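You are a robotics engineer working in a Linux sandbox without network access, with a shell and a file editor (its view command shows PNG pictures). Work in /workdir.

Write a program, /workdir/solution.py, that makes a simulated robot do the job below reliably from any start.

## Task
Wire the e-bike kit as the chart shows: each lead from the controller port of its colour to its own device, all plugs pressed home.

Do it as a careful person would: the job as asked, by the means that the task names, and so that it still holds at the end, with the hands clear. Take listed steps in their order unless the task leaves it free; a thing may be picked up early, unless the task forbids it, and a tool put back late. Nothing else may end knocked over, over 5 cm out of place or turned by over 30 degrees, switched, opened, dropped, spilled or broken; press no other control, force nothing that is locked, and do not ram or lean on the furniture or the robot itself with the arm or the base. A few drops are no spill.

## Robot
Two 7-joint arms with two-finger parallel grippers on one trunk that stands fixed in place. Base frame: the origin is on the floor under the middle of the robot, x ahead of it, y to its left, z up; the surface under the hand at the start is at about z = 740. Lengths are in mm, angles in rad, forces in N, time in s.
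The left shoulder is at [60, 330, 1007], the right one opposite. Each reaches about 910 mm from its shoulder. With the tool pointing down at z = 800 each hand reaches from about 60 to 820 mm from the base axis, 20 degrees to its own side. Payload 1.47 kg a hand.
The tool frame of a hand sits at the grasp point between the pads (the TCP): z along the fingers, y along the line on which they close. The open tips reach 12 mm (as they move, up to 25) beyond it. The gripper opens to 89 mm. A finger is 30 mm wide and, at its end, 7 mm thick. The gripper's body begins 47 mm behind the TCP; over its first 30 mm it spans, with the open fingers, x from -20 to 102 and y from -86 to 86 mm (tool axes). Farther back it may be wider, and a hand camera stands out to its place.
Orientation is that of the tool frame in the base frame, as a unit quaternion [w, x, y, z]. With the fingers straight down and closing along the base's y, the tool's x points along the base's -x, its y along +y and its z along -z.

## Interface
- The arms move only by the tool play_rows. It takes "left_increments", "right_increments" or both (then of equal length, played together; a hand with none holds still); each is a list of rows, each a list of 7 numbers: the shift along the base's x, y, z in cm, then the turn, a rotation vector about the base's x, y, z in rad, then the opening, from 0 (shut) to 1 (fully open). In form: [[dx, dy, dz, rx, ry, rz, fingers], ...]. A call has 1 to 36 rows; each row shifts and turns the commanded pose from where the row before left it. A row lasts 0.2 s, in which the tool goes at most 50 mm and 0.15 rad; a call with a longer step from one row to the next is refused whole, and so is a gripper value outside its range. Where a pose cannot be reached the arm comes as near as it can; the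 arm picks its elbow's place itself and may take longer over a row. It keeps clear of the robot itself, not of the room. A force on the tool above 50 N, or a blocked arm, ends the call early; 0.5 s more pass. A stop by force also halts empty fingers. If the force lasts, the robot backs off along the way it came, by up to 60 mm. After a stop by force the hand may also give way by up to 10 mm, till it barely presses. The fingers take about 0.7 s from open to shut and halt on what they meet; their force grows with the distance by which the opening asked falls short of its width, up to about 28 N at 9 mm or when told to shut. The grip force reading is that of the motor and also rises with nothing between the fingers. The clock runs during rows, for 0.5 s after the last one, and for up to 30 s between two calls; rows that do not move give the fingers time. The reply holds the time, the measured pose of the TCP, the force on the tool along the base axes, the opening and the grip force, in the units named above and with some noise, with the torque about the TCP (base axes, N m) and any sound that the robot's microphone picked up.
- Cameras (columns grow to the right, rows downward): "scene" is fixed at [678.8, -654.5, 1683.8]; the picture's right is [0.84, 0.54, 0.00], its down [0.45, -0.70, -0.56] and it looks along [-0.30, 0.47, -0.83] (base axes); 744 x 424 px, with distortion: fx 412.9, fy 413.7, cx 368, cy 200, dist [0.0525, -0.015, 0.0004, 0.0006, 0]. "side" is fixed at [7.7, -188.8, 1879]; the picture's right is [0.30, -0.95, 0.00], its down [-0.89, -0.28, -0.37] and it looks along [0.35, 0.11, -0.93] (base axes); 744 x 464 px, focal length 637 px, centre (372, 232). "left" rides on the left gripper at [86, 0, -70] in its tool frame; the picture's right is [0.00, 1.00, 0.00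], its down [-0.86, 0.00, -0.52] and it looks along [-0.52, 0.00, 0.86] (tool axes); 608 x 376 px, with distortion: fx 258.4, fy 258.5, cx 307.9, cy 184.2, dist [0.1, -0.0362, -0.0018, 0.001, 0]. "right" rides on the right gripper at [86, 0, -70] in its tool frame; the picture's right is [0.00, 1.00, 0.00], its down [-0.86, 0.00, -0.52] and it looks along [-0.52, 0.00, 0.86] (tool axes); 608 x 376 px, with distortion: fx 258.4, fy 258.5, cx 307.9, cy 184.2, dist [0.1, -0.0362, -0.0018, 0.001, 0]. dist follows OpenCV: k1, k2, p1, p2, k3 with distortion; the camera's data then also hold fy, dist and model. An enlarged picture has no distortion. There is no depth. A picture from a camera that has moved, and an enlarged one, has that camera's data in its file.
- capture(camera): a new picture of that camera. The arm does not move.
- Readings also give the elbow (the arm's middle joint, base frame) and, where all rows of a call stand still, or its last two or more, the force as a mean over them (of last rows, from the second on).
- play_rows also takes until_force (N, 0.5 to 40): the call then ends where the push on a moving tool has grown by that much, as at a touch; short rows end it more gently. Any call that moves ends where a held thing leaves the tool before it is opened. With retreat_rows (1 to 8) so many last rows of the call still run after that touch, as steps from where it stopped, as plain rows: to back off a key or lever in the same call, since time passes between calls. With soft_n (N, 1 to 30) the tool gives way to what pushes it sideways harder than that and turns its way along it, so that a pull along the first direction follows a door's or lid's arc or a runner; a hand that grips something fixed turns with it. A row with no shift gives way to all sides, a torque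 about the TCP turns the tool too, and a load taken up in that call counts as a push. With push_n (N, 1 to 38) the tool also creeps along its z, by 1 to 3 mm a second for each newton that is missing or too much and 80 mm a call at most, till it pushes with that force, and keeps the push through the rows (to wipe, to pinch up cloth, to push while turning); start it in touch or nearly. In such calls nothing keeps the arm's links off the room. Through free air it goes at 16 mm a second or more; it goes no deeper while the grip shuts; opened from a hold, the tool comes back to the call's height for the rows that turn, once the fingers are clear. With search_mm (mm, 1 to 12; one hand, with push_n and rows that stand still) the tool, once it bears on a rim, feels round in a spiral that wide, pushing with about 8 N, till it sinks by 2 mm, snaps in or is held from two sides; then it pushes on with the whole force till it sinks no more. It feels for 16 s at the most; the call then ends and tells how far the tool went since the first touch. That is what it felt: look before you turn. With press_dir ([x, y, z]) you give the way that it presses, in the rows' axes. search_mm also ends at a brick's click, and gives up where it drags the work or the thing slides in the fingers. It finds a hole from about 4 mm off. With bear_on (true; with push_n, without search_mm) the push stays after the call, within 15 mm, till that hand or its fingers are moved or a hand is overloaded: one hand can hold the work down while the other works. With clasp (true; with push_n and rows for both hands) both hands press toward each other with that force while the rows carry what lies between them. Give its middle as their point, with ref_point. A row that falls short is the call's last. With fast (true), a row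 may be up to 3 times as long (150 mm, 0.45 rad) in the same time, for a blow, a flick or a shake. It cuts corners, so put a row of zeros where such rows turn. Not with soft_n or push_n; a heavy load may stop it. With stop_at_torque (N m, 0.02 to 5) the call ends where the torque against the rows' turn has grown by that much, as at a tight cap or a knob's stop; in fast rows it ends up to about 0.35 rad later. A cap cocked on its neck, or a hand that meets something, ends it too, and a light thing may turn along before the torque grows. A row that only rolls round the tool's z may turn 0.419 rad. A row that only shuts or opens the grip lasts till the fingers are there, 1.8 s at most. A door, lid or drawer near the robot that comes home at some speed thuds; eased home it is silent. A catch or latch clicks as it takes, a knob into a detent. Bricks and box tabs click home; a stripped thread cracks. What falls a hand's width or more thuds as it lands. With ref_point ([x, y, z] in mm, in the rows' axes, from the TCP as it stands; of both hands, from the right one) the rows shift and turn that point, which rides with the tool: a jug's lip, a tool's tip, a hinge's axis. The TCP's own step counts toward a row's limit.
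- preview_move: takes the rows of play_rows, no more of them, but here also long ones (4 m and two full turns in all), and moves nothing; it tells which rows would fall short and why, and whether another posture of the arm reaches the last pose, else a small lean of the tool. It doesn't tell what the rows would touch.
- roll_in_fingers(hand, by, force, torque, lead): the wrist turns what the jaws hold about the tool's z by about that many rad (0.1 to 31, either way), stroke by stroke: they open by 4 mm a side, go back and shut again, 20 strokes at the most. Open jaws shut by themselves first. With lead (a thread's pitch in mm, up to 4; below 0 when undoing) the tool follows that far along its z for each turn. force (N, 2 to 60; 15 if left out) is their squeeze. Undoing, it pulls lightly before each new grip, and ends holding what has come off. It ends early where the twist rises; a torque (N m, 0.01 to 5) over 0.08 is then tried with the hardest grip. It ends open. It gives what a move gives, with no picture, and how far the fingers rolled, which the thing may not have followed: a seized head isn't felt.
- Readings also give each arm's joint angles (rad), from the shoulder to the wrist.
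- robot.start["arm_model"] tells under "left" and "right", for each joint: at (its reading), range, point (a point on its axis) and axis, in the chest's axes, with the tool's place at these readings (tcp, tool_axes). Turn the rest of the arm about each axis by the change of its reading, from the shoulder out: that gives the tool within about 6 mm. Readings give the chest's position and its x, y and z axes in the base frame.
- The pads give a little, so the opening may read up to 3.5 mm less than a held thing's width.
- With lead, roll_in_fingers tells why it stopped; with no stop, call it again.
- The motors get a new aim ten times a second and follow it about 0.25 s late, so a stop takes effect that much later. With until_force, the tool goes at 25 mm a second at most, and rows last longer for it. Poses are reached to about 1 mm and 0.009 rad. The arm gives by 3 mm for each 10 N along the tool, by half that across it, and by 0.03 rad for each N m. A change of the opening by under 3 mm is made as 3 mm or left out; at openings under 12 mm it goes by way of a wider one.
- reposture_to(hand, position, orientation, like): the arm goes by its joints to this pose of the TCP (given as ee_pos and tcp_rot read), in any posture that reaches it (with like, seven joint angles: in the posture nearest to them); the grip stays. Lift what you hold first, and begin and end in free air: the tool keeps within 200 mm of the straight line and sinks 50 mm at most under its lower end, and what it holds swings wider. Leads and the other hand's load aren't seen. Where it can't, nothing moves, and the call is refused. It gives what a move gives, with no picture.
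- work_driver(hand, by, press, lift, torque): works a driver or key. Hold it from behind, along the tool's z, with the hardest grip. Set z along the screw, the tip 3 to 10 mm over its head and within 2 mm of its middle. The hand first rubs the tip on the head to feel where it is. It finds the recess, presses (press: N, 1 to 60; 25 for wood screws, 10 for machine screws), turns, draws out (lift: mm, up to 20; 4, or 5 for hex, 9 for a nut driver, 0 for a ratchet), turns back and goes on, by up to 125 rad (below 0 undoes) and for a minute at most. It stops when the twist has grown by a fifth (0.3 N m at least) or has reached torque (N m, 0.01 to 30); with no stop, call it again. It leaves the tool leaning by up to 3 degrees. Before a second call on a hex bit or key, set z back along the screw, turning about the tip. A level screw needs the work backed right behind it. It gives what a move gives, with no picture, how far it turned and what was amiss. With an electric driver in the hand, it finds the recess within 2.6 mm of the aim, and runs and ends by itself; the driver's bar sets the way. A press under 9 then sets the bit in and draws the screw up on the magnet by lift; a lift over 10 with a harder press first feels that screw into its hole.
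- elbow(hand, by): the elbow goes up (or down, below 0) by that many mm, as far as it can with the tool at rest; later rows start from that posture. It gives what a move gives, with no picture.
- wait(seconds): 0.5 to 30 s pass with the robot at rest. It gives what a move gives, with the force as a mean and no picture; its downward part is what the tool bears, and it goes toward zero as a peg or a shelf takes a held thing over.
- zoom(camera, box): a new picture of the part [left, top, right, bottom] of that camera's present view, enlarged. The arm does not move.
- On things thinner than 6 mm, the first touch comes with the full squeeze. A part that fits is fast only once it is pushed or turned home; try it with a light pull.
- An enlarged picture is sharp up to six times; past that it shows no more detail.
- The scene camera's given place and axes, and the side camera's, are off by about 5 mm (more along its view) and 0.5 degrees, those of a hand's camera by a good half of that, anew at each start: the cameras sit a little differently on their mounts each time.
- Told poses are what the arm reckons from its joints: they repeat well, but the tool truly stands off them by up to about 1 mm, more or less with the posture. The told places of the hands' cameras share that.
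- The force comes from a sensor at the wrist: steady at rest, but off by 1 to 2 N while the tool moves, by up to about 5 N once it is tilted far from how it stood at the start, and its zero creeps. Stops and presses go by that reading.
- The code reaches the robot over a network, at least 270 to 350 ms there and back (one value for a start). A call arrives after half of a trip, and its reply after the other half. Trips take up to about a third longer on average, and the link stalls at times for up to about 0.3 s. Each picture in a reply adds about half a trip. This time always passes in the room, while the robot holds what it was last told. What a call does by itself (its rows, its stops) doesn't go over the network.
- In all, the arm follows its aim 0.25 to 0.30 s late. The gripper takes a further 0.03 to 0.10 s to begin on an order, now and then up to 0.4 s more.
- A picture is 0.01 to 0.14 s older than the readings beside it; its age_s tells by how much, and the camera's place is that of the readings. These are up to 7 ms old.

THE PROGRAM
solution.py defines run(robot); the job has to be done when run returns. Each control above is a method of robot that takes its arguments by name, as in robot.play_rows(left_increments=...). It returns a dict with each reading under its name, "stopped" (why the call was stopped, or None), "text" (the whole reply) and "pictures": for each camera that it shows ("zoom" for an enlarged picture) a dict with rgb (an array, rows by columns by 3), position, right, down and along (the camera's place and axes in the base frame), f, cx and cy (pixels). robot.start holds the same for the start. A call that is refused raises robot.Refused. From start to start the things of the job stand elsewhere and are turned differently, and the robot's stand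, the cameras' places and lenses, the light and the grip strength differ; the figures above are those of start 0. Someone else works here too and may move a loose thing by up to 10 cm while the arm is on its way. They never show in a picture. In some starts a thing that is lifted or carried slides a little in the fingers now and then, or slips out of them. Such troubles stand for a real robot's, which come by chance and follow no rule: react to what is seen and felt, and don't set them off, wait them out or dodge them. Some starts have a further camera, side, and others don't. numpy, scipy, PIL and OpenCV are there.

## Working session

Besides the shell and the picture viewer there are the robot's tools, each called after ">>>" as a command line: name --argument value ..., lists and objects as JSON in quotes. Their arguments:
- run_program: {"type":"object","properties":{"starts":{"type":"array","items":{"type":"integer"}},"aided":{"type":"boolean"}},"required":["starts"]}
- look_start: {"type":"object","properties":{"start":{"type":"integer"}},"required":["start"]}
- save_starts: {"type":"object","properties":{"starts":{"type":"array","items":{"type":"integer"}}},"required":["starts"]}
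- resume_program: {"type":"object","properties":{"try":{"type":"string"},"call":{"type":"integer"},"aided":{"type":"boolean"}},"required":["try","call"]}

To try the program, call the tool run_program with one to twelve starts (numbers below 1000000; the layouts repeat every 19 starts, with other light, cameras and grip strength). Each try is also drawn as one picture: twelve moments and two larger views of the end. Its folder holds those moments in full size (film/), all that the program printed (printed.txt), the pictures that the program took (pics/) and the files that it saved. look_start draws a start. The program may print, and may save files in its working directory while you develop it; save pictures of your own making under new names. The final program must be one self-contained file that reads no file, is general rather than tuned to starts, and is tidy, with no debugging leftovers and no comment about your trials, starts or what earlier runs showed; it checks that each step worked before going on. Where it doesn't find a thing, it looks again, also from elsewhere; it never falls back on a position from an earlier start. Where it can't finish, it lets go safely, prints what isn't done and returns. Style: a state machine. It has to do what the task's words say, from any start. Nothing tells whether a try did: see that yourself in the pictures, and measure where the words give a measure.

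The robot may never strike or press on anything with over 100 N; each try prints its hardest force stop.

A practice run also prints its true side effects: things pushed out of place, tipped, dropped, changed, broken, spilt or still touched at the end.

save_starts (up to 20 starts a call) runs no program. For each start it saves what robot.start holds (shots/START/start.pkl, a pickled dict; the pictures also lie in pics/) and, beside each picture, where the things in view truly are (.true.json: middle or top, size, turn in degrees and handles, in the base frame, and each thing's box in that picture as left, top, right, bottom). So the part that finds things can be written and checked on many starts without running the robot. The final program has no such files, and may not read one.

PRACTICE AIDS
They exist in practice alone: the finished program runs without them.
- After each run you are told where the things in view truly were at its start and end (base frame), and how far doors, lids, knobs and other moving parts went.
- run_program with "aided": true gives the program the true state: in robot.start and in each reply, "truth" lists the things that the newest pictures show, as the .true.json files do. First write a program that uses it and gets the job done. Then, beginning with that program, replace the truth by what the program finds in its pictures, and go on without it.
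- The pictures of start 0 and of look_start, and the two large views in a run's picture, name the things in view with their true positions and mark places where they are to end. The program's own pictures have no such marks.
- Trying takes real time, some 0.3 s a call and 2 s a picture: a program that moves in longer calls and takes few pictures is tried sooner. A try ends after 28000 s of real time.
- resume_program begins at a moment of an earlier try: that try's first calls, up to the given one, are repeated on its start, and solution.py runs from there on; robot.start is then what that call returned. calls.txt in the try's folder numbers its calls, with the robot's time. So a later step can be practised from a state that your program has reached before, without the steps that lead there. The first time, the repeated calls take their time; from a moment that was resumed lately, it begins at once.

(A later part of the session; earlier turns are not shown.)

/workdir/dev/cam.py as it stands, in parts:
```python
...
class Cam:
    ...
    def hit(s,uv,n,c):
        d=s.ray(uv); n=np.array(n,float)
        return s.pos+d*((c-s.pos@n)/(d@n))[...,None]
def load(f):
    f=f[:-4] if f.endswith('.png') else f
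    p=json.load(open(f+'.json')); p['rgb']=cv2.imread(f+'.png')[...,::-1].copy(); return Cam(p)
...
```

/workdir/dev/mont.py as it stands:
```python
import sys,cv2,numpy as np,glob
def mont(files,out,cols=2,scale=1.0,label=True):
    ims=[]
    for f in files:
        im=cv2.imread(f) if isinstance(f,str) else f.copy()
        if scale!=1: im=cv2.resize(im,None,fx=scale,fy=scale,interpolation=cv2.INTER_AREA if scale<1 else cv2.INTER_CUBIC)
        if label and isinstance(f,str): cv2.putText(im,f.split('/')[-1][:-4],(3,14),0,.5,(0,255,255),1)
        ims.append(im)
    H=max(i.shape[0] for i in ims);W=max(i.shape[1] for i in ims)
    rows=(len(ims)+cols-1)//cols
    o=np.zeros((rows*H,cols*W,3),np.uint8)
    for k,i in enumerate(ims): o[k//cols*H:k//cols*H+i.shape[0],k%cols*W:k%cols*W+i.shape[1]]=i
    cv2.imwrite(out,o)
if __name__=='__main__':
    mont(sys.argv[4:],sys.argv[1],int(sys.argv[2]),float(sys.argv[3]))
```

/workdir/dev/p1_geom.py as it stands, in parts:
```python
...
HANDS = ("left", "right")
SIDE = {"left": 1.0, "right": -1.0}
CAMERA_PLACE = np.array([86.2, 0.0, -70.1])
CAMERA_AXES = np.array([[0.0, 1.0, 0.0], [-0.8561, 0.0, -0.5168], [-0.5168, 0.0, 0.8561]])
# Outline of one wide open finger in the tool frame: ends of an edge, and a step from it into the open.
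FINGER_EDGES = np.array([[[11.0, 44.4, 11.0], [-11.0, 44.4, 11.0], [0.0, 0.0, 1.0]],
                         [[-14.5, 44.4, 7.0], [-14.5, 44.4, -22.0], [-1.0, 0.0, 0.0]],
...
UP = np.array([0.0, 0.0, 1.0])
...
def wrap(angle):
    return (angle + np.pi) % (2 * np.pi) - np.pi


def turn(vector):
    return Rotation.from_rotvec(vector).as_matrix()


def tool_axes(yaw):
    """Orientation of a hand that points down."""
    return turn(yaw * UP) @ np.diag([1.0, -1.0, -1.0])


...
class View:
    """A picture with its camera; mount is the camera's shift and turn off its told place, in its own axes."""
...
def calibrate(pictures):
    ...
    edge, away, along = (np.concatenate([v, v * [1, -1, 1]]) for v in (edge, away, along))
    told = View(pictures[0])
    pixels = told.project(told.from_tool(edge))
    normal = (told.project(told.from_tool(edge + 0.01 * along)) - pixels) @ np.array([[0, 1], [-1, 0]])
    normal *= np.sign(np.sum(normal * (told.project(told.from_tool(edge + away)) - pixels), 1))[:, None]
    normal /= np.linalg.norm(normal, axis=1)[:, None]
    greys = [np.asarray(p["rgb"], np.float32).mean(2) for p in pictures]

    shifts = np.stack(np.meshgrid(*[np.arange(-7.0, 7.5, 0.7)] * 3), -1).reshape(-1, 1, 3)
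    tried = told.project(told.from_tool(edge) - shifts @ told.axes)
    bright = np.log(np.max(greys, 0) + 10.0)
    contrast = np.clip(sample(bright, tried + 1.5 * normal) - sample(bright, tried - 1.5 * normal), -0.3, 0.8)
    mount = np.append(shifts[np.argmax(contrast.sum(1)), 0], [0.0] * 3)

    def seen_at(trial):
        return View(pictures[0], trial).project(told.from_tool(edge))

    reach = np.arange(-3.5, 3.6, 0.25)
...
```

View /tmp/a.png

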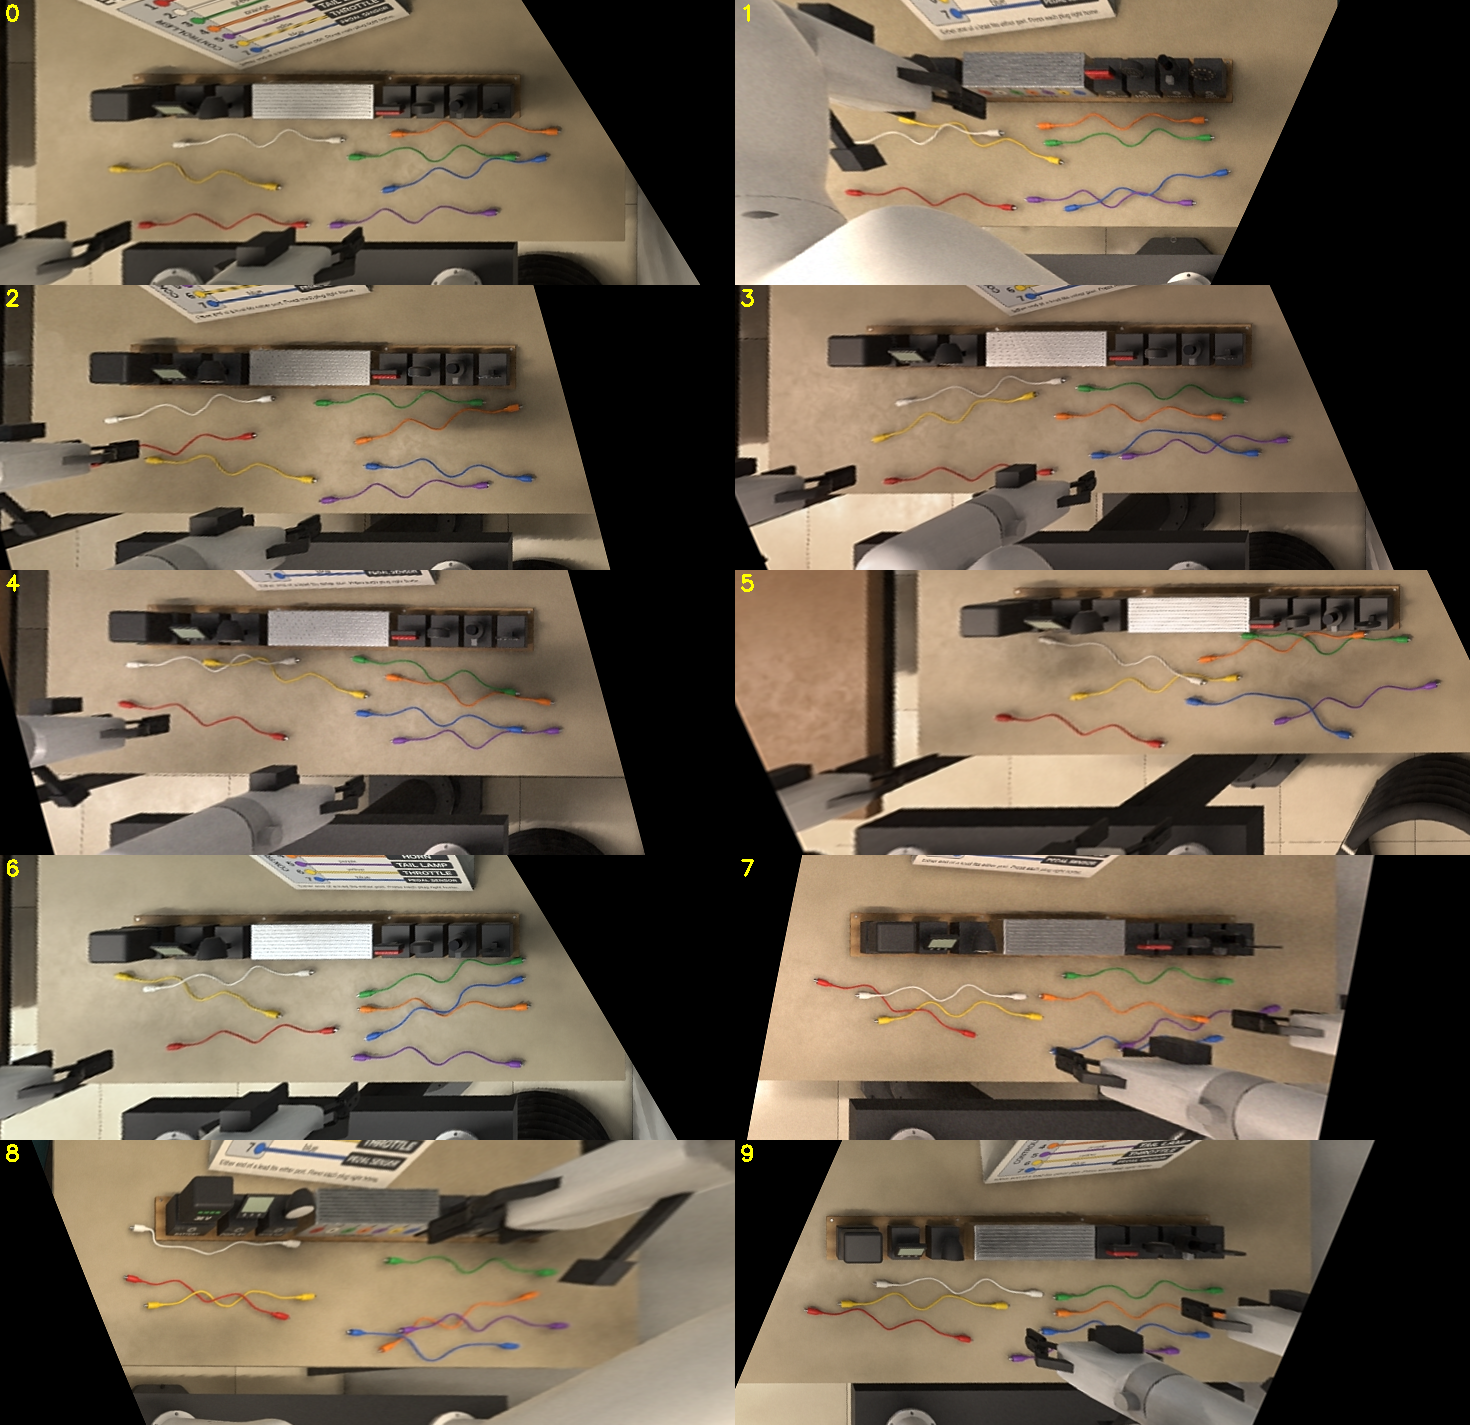

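View /tmp/b.png

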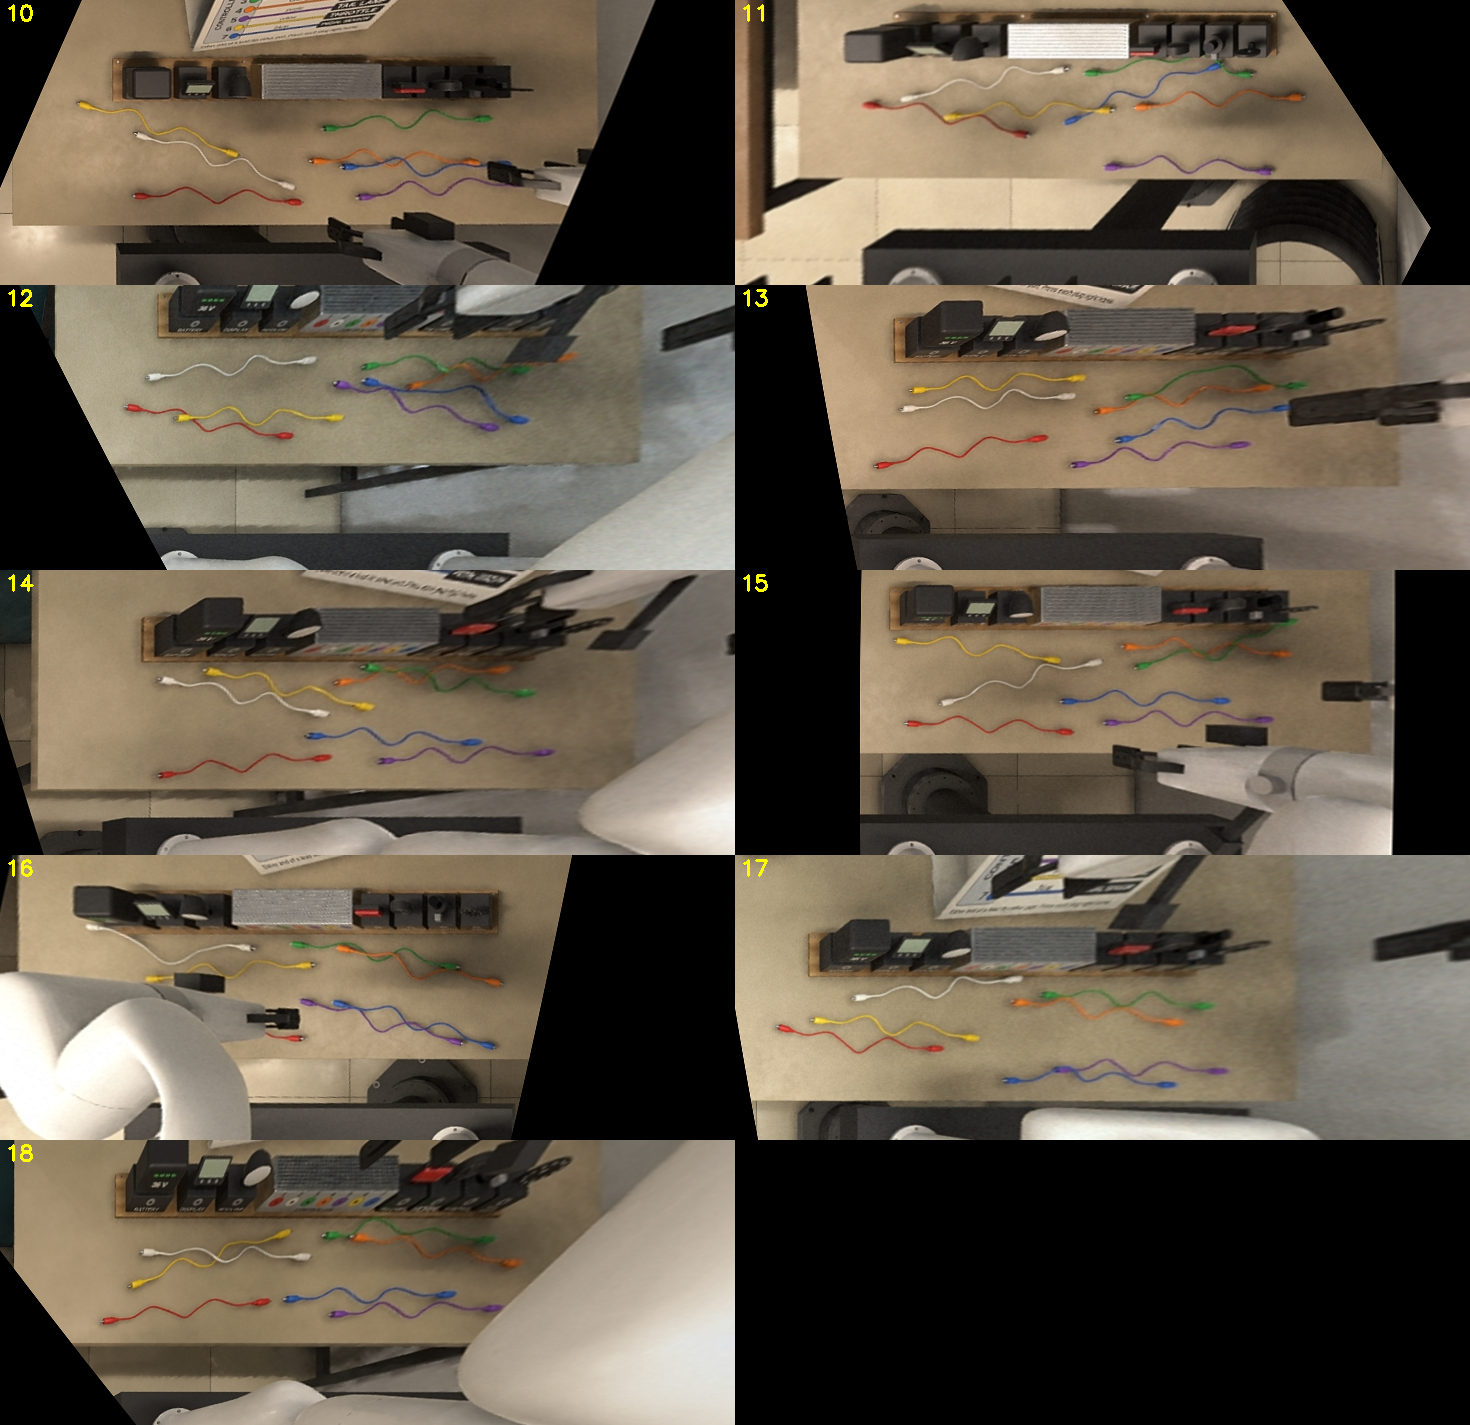

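```bash
cd /workdir; python3 - <<'E'
import pickle,numpy as np
for s in list(range(19))+[19,24]:
    d=pickle.load(open(f'shots/{s}/start.pkl','rb'))
    print(s,d['left_ee_pos'],d['left_tcp_rot'],round(d['left_joint angles'][6],2),d['right_ee_pos'],d['right_tcp_rot'],round(d['right_joint angles'][6],2),d['right_elbow'])
print(d.keys()); print(d['arm_model']['right'])
E
python3 dev/mont.py /tmp/m.png 3 0.66 $(for s in 1 5 7 8 9 11 12 13 15 17 18 16; do echo shots/$s/pics/000_scene.png; done)
```

```text
0 [379.9, 95.6, 1096.8] [0.0, 0.0, 1.0, 0.0] -2.46 [381.1, -262.9, 1117.4] [0.001, 0.0, 1.0, 0.001] -2.44 [48.0, -499.2, 1251.0]
1 [417.5, 200.2, 1068.4] [0.0, 0.0, 1.0, 0.0] -2.71 [371.4, -123.9, 1103.8] [0.0, 0.0, 1.0, 0.0] -2.43 [44.0, -391.9, 1298.0]
2 [432.2, 165.6, 1026.5] [0.0, 0.0, 1.0, 0.0] -2.67 [337.2, -198.9, 1116.1] [0.0, 0.0, 1.0, 0.0] -2.4 [18.1, -463.9, 1270.1]
3 [430.5, 170.3, 1063.4] [0.0, 0.0, 1.0, 0.0] -2.68 [414.9, -206.9, 1044.6] [0.002, 0.0, 1.0, 0.0] -2.42 [74.7, -466.1, 1271.9]
4 [449.4, 108.8, 1024.5] [0.0, 0.0, 1.0, 0.001] -2.62 [374.4, -271.6, 1113.0] [0.001, 0.0, 1.0, -0.001] -2.43 [45.0, -511.0, 1242.9]
5 [459.6, -51.0, 986.7] [0.0, 0.0, 1.0, 0.0] -2.35 [392.9, -506.2, 1047.1] [0.0, 0.0, 1.0, 0.0] 2.46 [50.9, -251.0, 1294.0]
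6 [425.8, 180.7, 1036.7] [0.0, 0.001, 1.0, 0.0] -2.52 [415.6, -261.5, 1116.6] [0.0, -0.001, 1.0, 0.0] -2.43 [83.1, -498.1, 1252.0]
7 [402.9, 227.9, 1106.8] [0.0, 0.0, 1.0, 0.0] -2.75 [441.6, -138.1, 1020.1] [0.0, -0.001, 1.0, 0.0] -2.48 [94.9, -384.9, 1298.1]
8 [376.4, 108.9, 1065.5] [-0.001, -0.001, 1.0, 0.001] -2.46 [381.3, -261.5, 1116.5] [0.0, 0.0, 1.0, -0.002] -2.44 [47.8, -497.8, 1252.0]
9 [419.6, 195.2, 1071.2] [0.001, 0.0, 1.0, 0.0] -2.39 [451.7, -99.2, 1021.1] [0.0, 0.0, 1.0, 0.0] -2.61 [85.0, -315.3, 1302.9]
10 [361.0, 152.2, 1100.7] [0.0, 0.0, 1.0, 0.0] -2.43 [428.4, -173.3, 1026.3] [-0.001, -0.001, 1.0, -0.001] -2.44 [86.9, -428.0, 1286.8]
11 [372.3, 122.1, 1071.7] [0.0, -0.001, 1.0, 0.0] -2.41 [384.5, -257.5, 1083.1] [0.001, 0.0, 1.0, -0.001] -2.43 [48.1, -502.9, 1249.1]
12 [439.0, 146.8, 1033.7] [0.0, 0.0, 1.0, 0.0] -2.65 [410.8, -212.7, 1050.7] [0.001, 0.001, 1.0, 0.0] -2.42 [71.0, -469.9, 1268.9]
13 [378.9, 98.6, 1091.2] [0.0, 0.0, 1.0, 0.0] -2.46 [409.7, -215.1, 1044.8] [0.0, 0.001, 1.0, 0.0] -2.41 [70.0, -473.1, 1267.9]
14 [432.3, 167.1, 1066.2] [0.001, -0.001, 1.0, 0.0] -2.67 [360.9, -152.8, 1109.0] [0.001, 0.0, 1.0, 0.0] -2.44 [30.0, -414.2, 1291.1]
15 [385.0, 74.6, 1075.8] [0.0, -0.001, 1.0, -0.001] -2.47 [480.0, -307.4, 1032.1] [0.0, 0.0, 1.0, -0.001] -2.8 [70.0, -423.9, 1289.1]
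16 [397.1, 238.0, 1045.6] [0.001, 0.0, 1.0, 0.0] -2.75 [371.6, -123.1, 1082.6] [0.0, 0.0, 1.0, 0.0] -2.42 [44.9, -396.0, 1297.1]
17 [483.0, 448.2, 1064.3] [0.0, 0.001, 1.0, 0.001] 2.6 [390.1, -32.7, 1079.8] [0.0, 0.0, 1.0, 0.0] -2.42 [72.1, -315.8, 1303.9]
18 [417.5, 199.4, 1043.2] [0.0, 0.0, 1.0, 0.0] -2.71 [372.4, -120.7, 1103.7] [0.0, 0.0, 1.0, 0.0] -2.43 [44.9, -388.9, 1297.8]
19 [444.6, 128.8, 1050.8] [0.0, 0.0, 1.0, 0.0] -2.61 [487.4, -301.9, 1028.4] [0.0, 0.0, 1.0, 0.001] -2.82 [76.2, -416.2, 1292.0]
24 [459.1, -57.2, 987.0] [0.0, 0.0, 1.0, 0.0] -2.36 [186.5, -710.1, 1024.2] [0.0, 0.0, 1.0, -0.001] 1.92 [42.1, -309.1, 1303.0]
dict_keys(['stopped', 'text', 'clock', 'left_ee_pos', 'left_tcp_rot', 'left_contact_force', 'left_moment', 'left_grip_width', 'left_grasp_force', 'left_joint angles', 'left_elbow', 'right_ee_pos', 'right_tcp_rot', 'right_contact_force', 'right_moment', 'right_grip_width', 'right_grasp_force', 'right_joint angles', 'right_elbow', 'chest position', 'chest axes', 'pictures', 'arm_model'])
{'at': [-1.10933, -0.26442, -0.12514, 2.14833, -0.03456, 1.25472, 1.92178], 'range': [[-3.05433, 3.05433], [-2.02458, 2.05949], [-3.05433, 3.05433], [-0.05236, 3.15905], [-3.05433, 3.05433], [-1.65806, 3.10669], [-3.05433, 3.05433]], 'point': [[60.0, -330.0, 0.0], [60.0, -330.0, 0.0], [25.9, -261.5, 282.8], [42.4, -309.4, 296.4], [160.3, -638.6, 263.9], [160.3, -638.6, 263.9], [186.4, -710.0, 167.0]], 'axis': [[0.0, 0.0, 1.0], [0.8954, 0.4453, 0.0], [-0.1163, 0.2339, 0.9653], [0.942, 0.334, 0.0326], [0.3272, -0.8927, -0.3099], [0.9389, 0.3442, -0.0002], [0.0001, -0.001, -1.0]], 'slides': [False, False, False, False, False, False, False], 'tcp': [186.5, -710.2, 17.2], 'tool_axes': [[-1.0, -0.0005, -0.0001], [-0.0005, 1.0, -0.001], [0.0001, -0.001, -1.0]]}
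```

View /tmp/m.png

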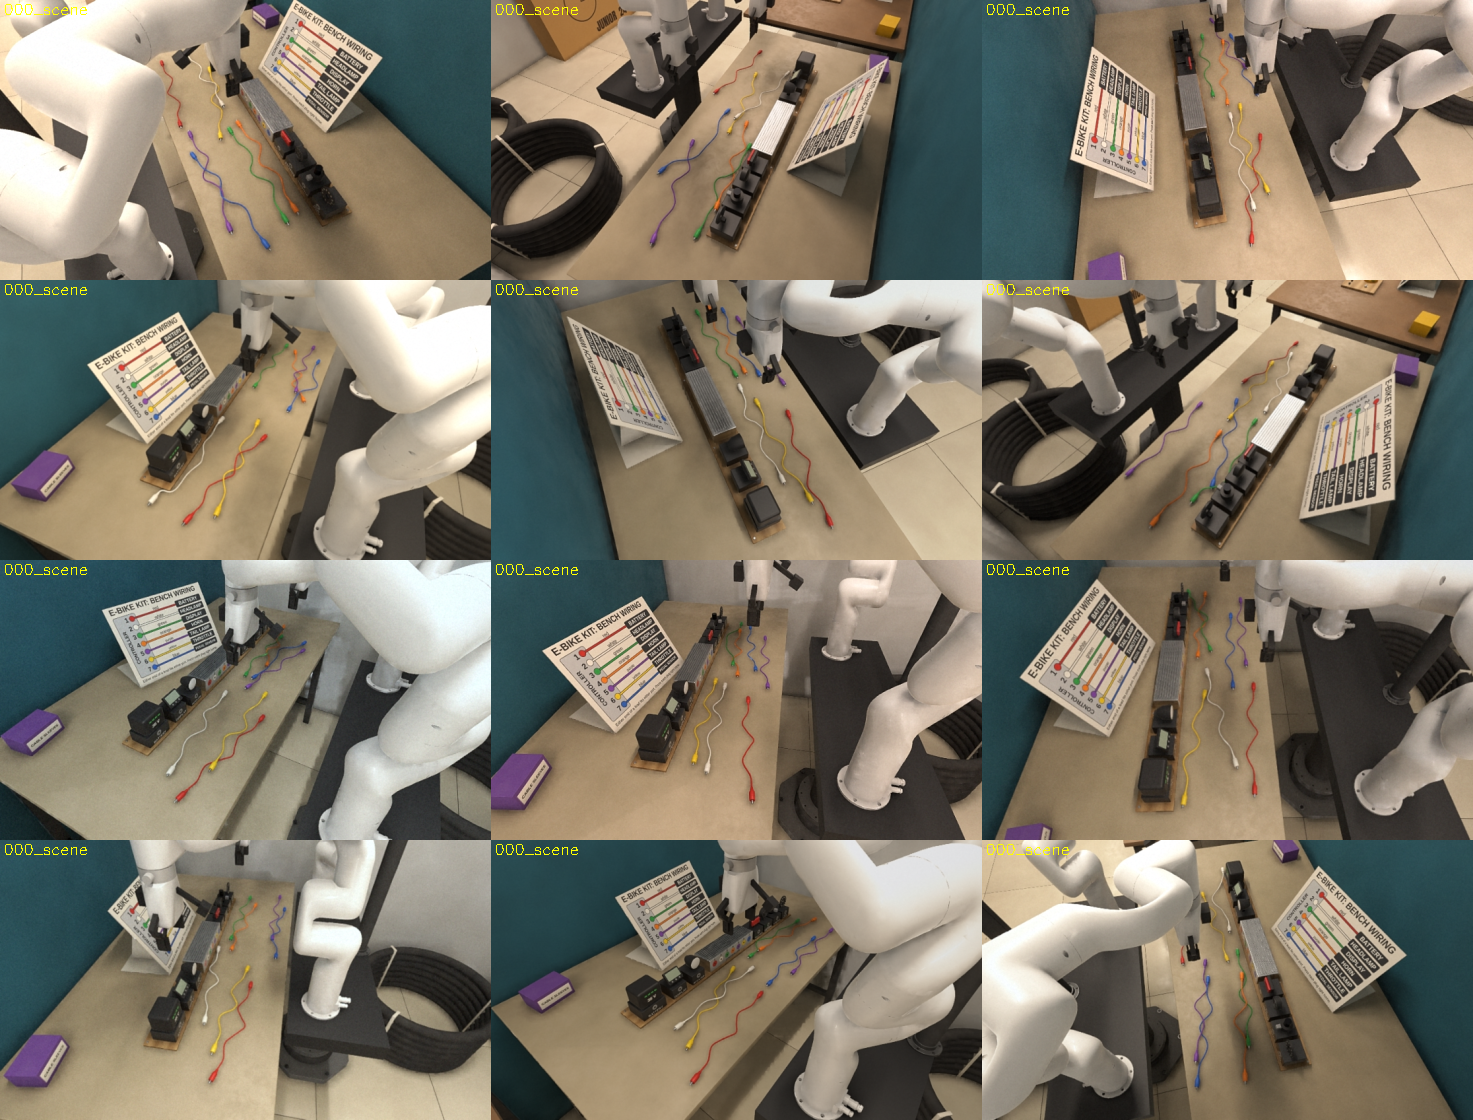

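```bash
cd /workdir; python3 dev/mont.py /tmp/m.png 2 1.0 shots/17/pics/000_scene.png shots/15/pics/000_scene.png shots/17/pics/000_side.png shots/5/pics/000_side.png
```

```text
(no output)
```

View /tmp/m.png

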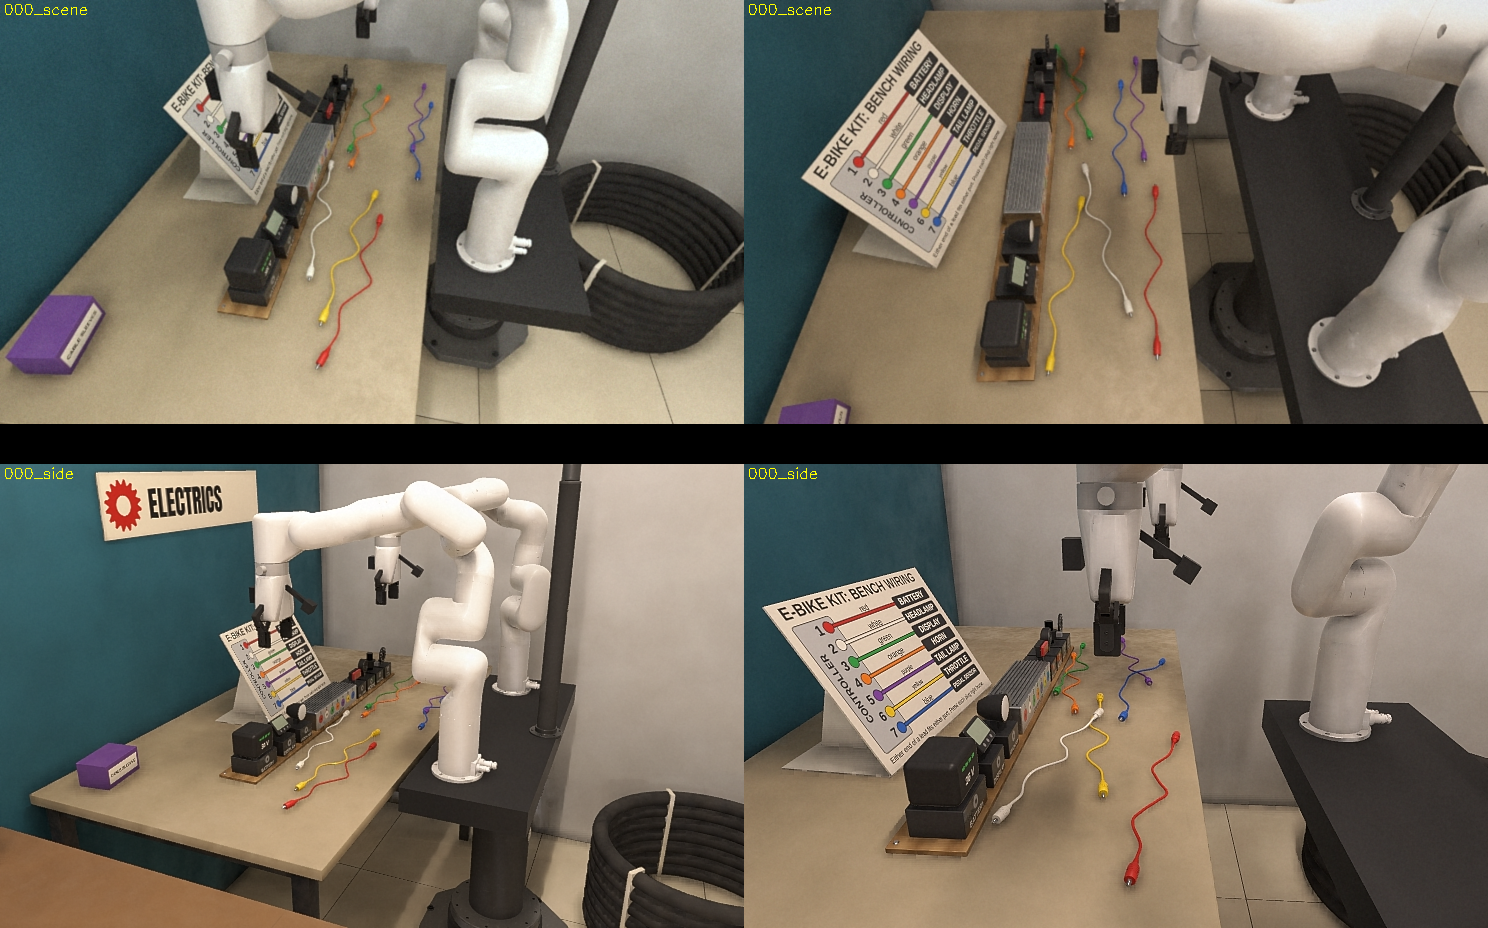

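```bash
cd /workdir; python3 - <<'E'
import sys; sys.path.insert(0,'dev')
from cam import *
c=load('shots/5/pics/000_side.png'); print(c.hit([506,342],[0,0,1],0), c.hit([430,166],[0,0,1],740), c.hit([476,455],[0,0,1],740))
# chart top corners
c=load('shots/17/pics/000_side.png'); print(c.hit([555,398],[0,0,1],0), c.hit([322,408],[0,0,1],740),c.hit([30,328],[0,0,1],740))
c=load('shots/17/pics/000_scene.png'); print(c.hit([446,65],[0,0,1],740))
a=load('shots/15/pics/000_scene.png'); print(a.hit([1160-744,12],[0,0,1],740))
c1=load('shots/5/pics/000_side.png'); c2=load('shots/5/pics/000_scene.png')
for z in (900,930,960,990): print(z,c1.hit([763-744,606-464],[0,0,1],z),c1.hit([916-744,568-464],[0,0,1],z))
print(c1.hit([891-744,775-464],[0,0,1],740))
E
```

```text
[-3.38919653e-02 -1.19102819e+03  0.00000000e+00] [  334.66190483 -1066.03441298   740.        ] [327.58964224 158.25537682 740.        ]
[-130.55551985 -506.74847849    0.        ] [173.75354617 824.46738919 740.        ] [928.01628555 813.00718855 740.        ]
[ 175.88722835 -586.6014161   740.        ]
[ 316.13263978 -756.13127265  740.        ]
900 [1348.67120637 -596.00365701  900.        ] [ 1272.89635482 -1284.14037696   900.        ]
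930 [1237.57790374 -457.35935784  930.        ] [ 1170.73876581 -1064.34787968   930.        ]
960 [1126.4846011  -318.71505866  960.        ] [1068.5811768  -844.55538239  960.        ]
990 [1015.39129846 -180.07075948  990.        ] [ 966.42358779 -624.76288511  990.        ]
[ 811.96328771 -103.42147155  740.        ]
```

```bash
cd /workdir
python3 - <<'E'
import re
s=open('/workdir/dev/p1_geom.py').read()
old=s[s.index('FINGER_EDGES = '):s.index('UP = ')]
new='''FINGER_EDGES = np.array([[[11.1, 44.4, 11.0], [-10.9, 44.4, 11.0], [0.0, 0.0, 1.0]],
                         [[-14.1, 44.4, 6.7], [-14.1, 44.4, -22.3], [-1.0, 0.0, 0.0]],
                         [[16.1, 51.5, 7.7], [16.1, 51.5, -0.3], [0.0, 1.0, 0.0]],
                         [[15.2, 47.6, 11.1], [15.2, 50.2, 11.1], [1.0, 0.0, 1.0]]])
'''
s=s.replace(old,new)
s=s.replace('''    shifts = np.stack(np.meshgrid(*[np.arange(-7.0, 7.5, 0.7)] * 3), -1).reshape(-1, 1, 3)
''','''    sideways, lengthways = np.arange(-6.3, 6.5, 0.7), np.arange(-12.0, 12.5, 1.0)
    shifts = np.stack(np.meshgrid(sideways, sideways, lengthways), -1).reshape(-1, 1, 3)
''')
open('/workdir/dev/p1_geom.py','w').write(s)
E
cat > dev/p2_arms.py <<'E'


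# ---------------------------------------------------------------- moving
@dataclass(frozen=True)
class Pose:
    """A TCP place, the hand's yaw (not wrapped), and a rotation vector that leans the hand off the vertical."""
    place: np.ndarray
    yaw: float
    lean: np.ndarray = field(default_factory=lambda: np.zeros(3))

    def axes(self):
        return turn(self.lean) @ tool_axes(self.yaw)

    def shifted(self, by):
        return Pose(self.place + by, self.yaw, self.lean)

    def at_height(self, z):
        return self.shifted((z - self.place[2]) * UP)

    def towards(self, other, share):
        return Pose(self.place + share * (other.place - self.place), self.yaw + share * (other.yaw - self.yaw),
                    self.lean + share * (other.lean - self.lean))


class Arms:
    """Both arms: their latest readings, moves through poses, the grippers and the hand cameras."""

    def __init__(self, robot):
        self.robot = robot
        self.reply = robot.start
        self.sounds = []
        self.opening = {hand: WIDE_OPEN for hand in HANDS}
        self.mount = {hand: np.zeros(6) for hand in HANDS}
        model, chest = robot.start["arm_model"], np.array(robot.start["chest position"], float)
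        self.shoulder = {hand: chest + model[hand]["point"][0] for hand in HANDS}
        self.wrist_sense = {hand: np.sign(model[hand]["axis"][6][2]) for hand in HANDS}

    def bearing(self, hand, place):
        """The yaw at which the wrist is in the middle of its range."""
        offset = place - self.shoulder[hand]
        return np.arctan2(offset[1], offset[0])

    def fitted(self, hand, pose):
        """The same pose, with its yaw counted from the middle of the wrist's range."""
        middle = self.bearing(hand, pose.place)
        return Pose(pose.place, middle + wrap(pose.yaw - middle), pose.lean)

    def pose(self, hand):
        w, x, y, z = self.reply[f"{hand}_tcp_rot"]
        axes, place = Rotation.from_quat([x, y, z, w]).as_matrix(), np.array(self.reply[f"{hand}_ee_pos"], float)
        across = np.cross(-UP, axes[:, 2])
        lean = across / np.sinc(np.arccos(np.clip(-axes[2, 2], -1.0, 1.0)) / np.pi)
        ahead = turn(-lean) @ axes[:, 0]
        rough = self.bearing(hand, place) + self.wrist_sense[hand] * self.reply[f"{hand}_joint angles"][6]
        return Pose(place, rough + wrap(np.arctan2(ahead[1], ahead[0]) - rough), lean)

    def width(self, hand):
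        return float(self.reply[f"{hand}_grip_width"])

    def rows(self, hand, poses, step=45.0, swing=0.13):
        rows, last = [], self.pose(hand)
        for goal in poses:
            angle = abs(goal.yaw - last.yaw) + np.linalg.norm(goal.lean - last.lean)
            count = int(np.ceil(max(np.linalg.norm(goal.place - last.place) / step, angle / swing, 1.0)))
            way = [last.towards(goal, k / count) for k in range(count + 1)]
            for a, b in zip(way, way[1:]):
                rotation = Rotation.from_matrix(b.axes() @ a.axes().T).as_rotvec()
                rows.append([*(b.place - a.place) / 10.0, *rotation, self.opening[hand] / WIDE_OPEN])
            last = goal
        return [[float(v) for v in row] for row in rows]

    def play(self, hand, rows, **limits):
        """Plays any number of rows; False if the robot stopped early."""
        for first in range(0, len(rows), MOST_ROWS):
            self.reply = self.robot.play_rows(**{f"{hand}_increments": rows[first:first + MOST_ROWS]}, **limits)
            if self.reply.get("heard"):
                self.sounds.append(str(self.reply["heard"]))
            if self.reply["stopped"]:
                return False
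        return True

    def move(self, hand, *poses, step=45.0, **limits):
        """Moves through the poses; False if the robot stopped early or the hand is not at the last one."""
        went = self.play(hand, self.rows(hand, poses, step), **limits)
        return went and self.miss(hand, poses[-1]) < 12.0

    def settle(self, hand, pose):
        """Takes out what is left between the hand and a pose close by."""
        for _ in range(3):
            self.play(hand, [[0.0] * 6 + [self.opening[hand] / WIDE_OPEN]])
            if self.miss(hand, pose) < 0.6:
                break
            self.play(hand, self.rows(hand, [pose], step=5.0))
        return self.miss(hand, pose) < 2.5

    def miss(self, hand, pose):
        """How far the hand is off a pose, a turn counted as it shows at the tip of a held plug."""
        now = self.pose(hand)
        angle = Rotation.from_matrix(now.axes() @ pose.axes().T).magnitude()
        return np.linalg.norm(now.place - pose.place) + 35.0 * angle

    def reaches(self, hand, poses):
        rows = self.rows(hand, poses, step=1000.0, swing=1.2)
        try:
            return "every row is in reach" in self.robot.preview_move(**{f"{hand}_increments": rows})["text"]
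        except self.robot.Refused:
            return False

    def grip(self, hand, opening):
        self.opening[hand] = opening
        self.play(hand, [[0.0] * 6 + [opening / WIDE_OPEN]])
        return self.width(hand)

    def look(self, hand):
        return View(self.robot.capture(camera=hand)["pictures"][hand], self.mount[hand])
E
python3 - <<'E'
s=open('/workdir/dev/p1_geom.py').read()
s=s.replace('''CAMERA_PLACE = ''','''WIDE_OPEN = 88.8
MOST_ROWS = 36
CAMERA_PLACE = ''',1)
open('/workdir/dev/p1_geom.py','w').write(s)
E
cat > dev/build.py <<'E'
import sys,glob
parts=sorted(glob.glob('/workdir/dev/p[0-9]_*.py'))
src=''.join(open(p).read() for p in parts)
open('/workdir/dev/lib.py','w').write(src)
for t in sys.argv[1:]: src+='\n\n'+open(t).read()
open('/workdir/solution.py','w').write(src)
print(len(src.splitlines()),'lines')
E
cat > dev/t_reach.py <<'E'
def run(robot):
    a=Arms(robot)
    print({h:a.pose(h) for h in HANDS})
    for h in HANDS:
        print(a.move(h,Pose(np.array([330,SIDE[h]*500,1050.]),0.)),a.pose(h),a.reply[h+'_joint angles'],a.reply[h+'_elbow'])
    h='right'
    print(a.move(h,Pose(np.array([400,-300,900.]),0.)))
    for g in (60,40,28,24,20,16,0,24,88.8): print(g,a.grip(h,g))
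    shown=0
    for yaw in (-np.pi/2,0,np.pi/2):
      print('yaw',yaw)
      for x in (170,200,230,260,300,350,450,550,620):
        line=''
        for y in range(-950,400,75):
            p=Pose(np.array([x,y,767.]),yaw)
            if x in(300,350) and -800<y<200 and not(-500<y<-150): line+=' '; continue
            if x>400 and np.hypot(x-60,y+330)<620: line+=' '; continue
            if np.hypot(x-60,y+330)>800: line+=' '; continue
            rows=a.rows(h,[p.at_height(900),p],1000,1.2)
            t=robot.preview_move(right_increments=rows)['text']
            ok='every row is in reach' in t
            line+='o' if ok else 'X'
            if not ok and (shown<40): shown+=1; print('   ',x,y,t.replace('\n',' ')[:420])
        print('MAP',x,line)
E
python3 dev/build.py dev/t_reach.py
```

```text
288 lines
```

>>> run_program --starts '[0]'

```text
start 0: the program ran to its end; ended at 136 s after 342 calls; force stops 0; side effects: none; picture: runs/009_start0/film.png
truly, at the start (base frame, mm): red lead middle [232.0, 217.0, 743.0]; red plug middle [225.0, 36.0, 747.0], turned 180.0 degrees; red plug middle [224.0, 399.0, 747.0], turned 0.0 degrees; green lead middle [392.0, -275.0, 743.0]; green plug middle [385.0, -93.0, 747.0], turned 0.0 degrees; green plug middle [385.0, -457.0, 747.0], turned 180.0 degrees; white lead middle [427.0, 135.0, 743.0]; white plug middle [425.0, -47.0, 747.0], turned -179.0 degrees; white plug middle [415.0, 316.0, 747.0], turned 2.0 degrees; purple lead middle [246.0, -230.0, 743.0]; purple plug middle [225.0, -49.0, 747.0], turned 5.0 degrees; purple plug middle [253.0, -411.0, 747.0], turned -176.0 degrees; orange lead middle [449.0, -374.0, 743.0]; orange plug middle [439.0, -192.0, 747.0], turned 1.0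 degrees; orange plug middle [445.0, -556.0, 747.0], turned -179.0 degrees; yellow lead middle [343.0, 283.0, 743.0]
truly, at the end (base frame, mm): red lead middle [232.0, 217.0, 743.0]; red plug middle [225.0, 36.0, 747.0], turned 180.0 degrees; red plug middle [224.0, 399.0, 747.0], turned 0.0 degrees; green lead middle [392.0, -275.0, 743.0]; green plug middle [385.0, -93.0, 747.0], turned 0.0 degrees; green plug middle [385.0, -457.0, 747.0], turned 180.0 degrees; white lead middle [427.0, 135.0, 743.0]; white plug middle [425.0, -47.0, 747.0], turned -179.0 degrees; white plug middle [415.0, 316.0, 747.0], turned 2.0 degrees; purple lead middle [246.0, -230.0, 743.0]; purple plug middle [225.0, -49.0, 747.0], turned 5.0 degrees; purple plug middle [253.0, -411.0, 747.0], turned -176.0 degrees; orange lead middle [449.0, -374.0, 743.0]; orange plug middle [439.0, -192.0, 747.0], turned 1.0 degrees; orange plug middle [445.0, -556.0, 747.0], turned -179.0 degrees; yellow lead middle [343.0, 283.0, 743.0]
 0.0 rad; another posture of the arm reaches the last pose)
MAP 230 ooooooooXooooooooo
MAP 260 oooooooooooooooooo
MAP 300 ooo    oooo     oo
    350 325 right hand would fall short: row 1 (row 1: the arm is stretched; short by 8.0 mm and 0.0 rad; another posture of the arm reaches the last pose)
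MAP 350 ooo    oooo     oX
    450 -950 right hand would fall short: row 1, 2 (row 1: the arm is stretched; short by 25.0 mm and 0.0 rad; no clear posture reaches the last pose from here; it does with the tool turned by [-0.192, -0.192, 0.0] rad about the base axes)
    450 325 right hand would fall short: row 1, 2 (row 1: the arm is stretched; short by 60.0 mm and 0.0 rad; no clear posture reaches the last pose from here; it does with the tool turned by [0.524, 0.0, 0.0] rad about the base axes)
MAP 450 Xo             ooX
    550 -950 right hand would fall short: row 1, 2 (row 1: the arm is stretched; short by 90.0 mm and 0.0 rad; no clear posture reaches the last pose from here)
    550 -875 right hand would fall short: row 1, 2 (row 1: the arm is stretched; short by 26.0 mm and 0.0 rad; no clear posture reaches the last pose from here; it does with the tool turned by [-0.192, -0.192, 0.0] rad about the base axes)
    550 250 right hand would fall short: row 1, 2 (row 1: the arm is stretched; short by 57.0 mm and 0.0 rad; no clear posture reaches the last pose from here; it does with the tool turned by [0.524, 0.0, 0.0] rad about the base axes)
MAP 550 XXoo          ooX 
    620 -875 right hand would fall short: row 1, 2 (row 1: the arm is stretched; short by 80.0 mm and 0.0 rad; no clear posture reaches the last pose from here; it does with the tool turned by [-0.367, -0.367, 0.0] rad about the base axes)
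    620 -800 right hand would fall short: row 1, 2 (row 1: the arm is stretched; short by 24.0 mm and 0.0 rad; no clear posture reaches the last pose from here; it does with the tool turned by [-0.192, -0.192, 0.0] rad about the base axes)
    620 175 right hand would fall short: row 1, 2 (row 1: the arm is stretched; short by 49.0 mm and 0.0 rad; no clear posture reaches the last pose from here; it does with the tool turned by [0.367, -0.367, 0.0] rad about the base axes)
MAP 620  XXoo       oooX  
yaw 1.5707963267948966
MAP 170 oooooooXXXXoooooXX
MAP 200 oooooooXXXoooooooX
MAP 230 ooooooooXooooooooo
MAP 260 oooooooooooooooooo
MAP 300 ooo    oooo     oo
MAP 350 ooo    oooo     oX
MAP 450 Xo             ooX
MAP 550 XXoo          ooX 
MAP 620  XXoo       oooX
```

```bash
cd /workdir; cut -c1-260 runs/009_start0/printed.txt | head -48
```

```text
{'left': Pose(place=array([ 379.9,   95.6, 1096.8]), yaw=np.float64(-3.141592653589794), lean=array([ 0., -0.,  0.])), 'right': Pose(place=array([ 381.1, -262.9, 1117.4]), yaw=np.float64(3.141592653589793), lean=array([ 0.002, -0.002,  0.   ]))}
True Pose(place=array([ 329.5,  500.4, 1049.5]), yaw=np.float64(0.001999999333333724), lean=array([-0.00400199,  0.00199599,  0.        ])) [-0.154, -0.579, -0.312, 2.302, -0.169, 1.403, -0.389] [-60.0, 328.0, 1278.9]
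True Pose(place=array([ 331.1, -500.7, 1049.5]), yaw=np.float64(-0.001999999333333502), lean=array([ 5.999976e-03, -5.999976e-06,  0.000000e+00])) [0.188, -0.665, -0.552, 2.288, -0.326, 1.45, -0.22] [-78.0, -384.0, 1265.0]
True
60 60.0
40 40.0
28 28.1
24 24.0
20 19.9
16 16.1
0 0.0
24 24.0
88.8 88.8
yaw -1.5707963267948966
    170 -425 right hand would fall short: row 3 (row 3: joint 2, 4 at its end (1 is at the shoulder); short by 62.0 mm and 0.0 rad; another posture of the arm reaches the last pose)
    170 -350 right hand would fall short: row 2, 3 (row 2: the arm would meet the robot's body; short by 32.0 mm and 0.227 rad; no clear posture reaches the last pose from here)
    170 -275 right hand would fall short: row 2, 3 (row 2: the arm would meet the robot's body; short by 23.0 mm and 0.157 rad; no clear posture reaches the last pose from here)
    170 -200 right hand would fall short: row 3 (row 3: joint 4, 7 at its end (1 is at the shoulder); short by 52.0 mm and 0.0 rad; another posture of the arm reaches the last pose)
    170 250 right hand would fall short: row 2 (row 2: the arm would meet the other arm; short by 39.0 mm and 0.105 rad; another posture of the arm reaches the last pose)
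    170 325 right hand would fall short: row 2, 3 (row 2: the arm would meet the other arm; short by 83.0 mm and 0.192 rad; no clear posture reaches the last pose from here)
MAP 170 oooooooXXXXoooooXX
    200 -425 right hand would fall short: row 3 (row 3: joint 2, 4 at its end (1 is at the shoulder); short by 12.0 mm and 0.0 rad; another posture of the arm reaches the last pose)
    200 -350 right hand would fall short: row 2, 3 (row 2: the arm would meet the robot's body; short by 4.0 mm and 0.035 rad; no clear posture reaches the last pose from here; it does with the tool turned by [0.0, 0.262, 0.0] rad about the base axes)
    200 -275 right hand would fall short: row 3 (row 3: joint 2, 4 at its end (1 is at the shoulder); short by 55.0 mm and 0.0 rad; another posture of the arm reaches the last pose)
    200 -200 right hand would fall short: row 3 (row 3: the arm would meet the robot's body; short by 17.0 mm and 0.0 rad; another posture of the arm reaches the last pose)
    200 325 right hand would fall short: row 2, 3 (row 2: the arm would meet the other arm; short by 12.0 mm and 0.035 rad; no clear posture reaches the last pose from here; it does with the tool turned by [0.367, 0.367, 0.0] rad about the base axes)
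MAP 200 oooooooXXXXooooooX
    230 -350 right hand would fall short: row 3 (row 3: the arm would meet the robot's body; short by 26.0 mm and 0.0 rad; another posture of the arm reaches the last pose)
MAP 230 ooooooooXooooooooo
MAP 260 oooooooooooooooooo
MAP 300 ooo    oooo     oo
    350 325 right hand would fall short: row 2 (row 2: the arm is stretched; short by 8.0 mm and 0.017 rad; another posture of the arm reaches the last pose)
MAP 350 ooo    oooo     oX
    450 -950 right hand would fall short: row 2, 3 (row 2: the arm is stretched; short by 27.0 mm and 0.07 rad; no clear posture reaches the last pose from here; it does with the tool turned by [-0.192, -0.192, 0.0] rad about the base axes)
    450 325 right hand would fall short: row 2, 3 (row 2: the arm is stretched; short by 60.0 mm and 0.14 rad; no clear posture reaches the last pose from here; it does with the tool turned by [0.524, 0.0, 0.0] rad about the base axes)
MAP 450 Xo             ooX
    550 -950 right hand would fall short: row 2, 3 (row 2: the arm is stretched; short by 91.0 mm and 0.209 rad; no clear posture reaches the last pose from here)
    550 -875 right hand would fall short: row 2, 3 (row 2: the arm is stretched; short by 27.0 mm and 0.07 rad; no clear posture reaches the last pose from here; it does with the tool turned by [-0.192, -0.192, 0.0] rad about the base axes)
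    550 250 right hand would fall short: row 2, 3 (row 2: the arm is stretched; short by 56.0 mm and 0.157 rad; no clear posture reaches the last pose from here; it does with the tool turned by [0.524, 0.0, 0.0] rad about the base axes)
MAP 550 XXoo          ooX 
    620 -875 right hand would fall short: row 2, 3 (row 2: the arm is stretched; short by 81.0 mm and 0.192 rad; no clear posture reaches the last pose from here; it does with the tool turned by [-0.367, -0.367, 0.0] rad about the base axes)
    620 -800 right hand would fall short: row 2, 3 (row 2: the arm is stretched; short by 25.0 mm and 0.07 rad; no clear posture reaches the last pose from here; it does with the tool turned by [-0.192, -0.192, 0.0] rad about the base axes)
    620 175 right hand would fall short: row 2, 3 (row 2: the arm is stretched; short by 50.0 mm and 0.157 rad; no clear posture reaches the last pose from here; it does with the tool turned by [0.0, -0.524, 0.0] rad about the base axes)
MAP 620  XXoo       oooX  
yaw 0
    170 -425 right hand would fall short: row 2 (row 2: joint 2, 4 at its end (1 is at the shoulder); short by 64.0 mm and 0.0 rad; another posture of the arm reaches the last pose)
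    170 -350 right hand would fall short: row 1, 2 (row 1: the arm would meet the robot's body; short by 19.0 mm and 0.0 rad; no clear posture reaches the last pose from here; it does with the tool turned by [0.0, 0.262, 0.0] rad about the base axes)
    170 -275 right hand would fall short: row 2 (row 2: the arm would meet the robot's body; short by 118.0 mm and 0.0 rad; no clear posture reaches the last pose from here; it does with the tool turned by [-0.192, 0.192, 0.0] rad about the base axes)
```

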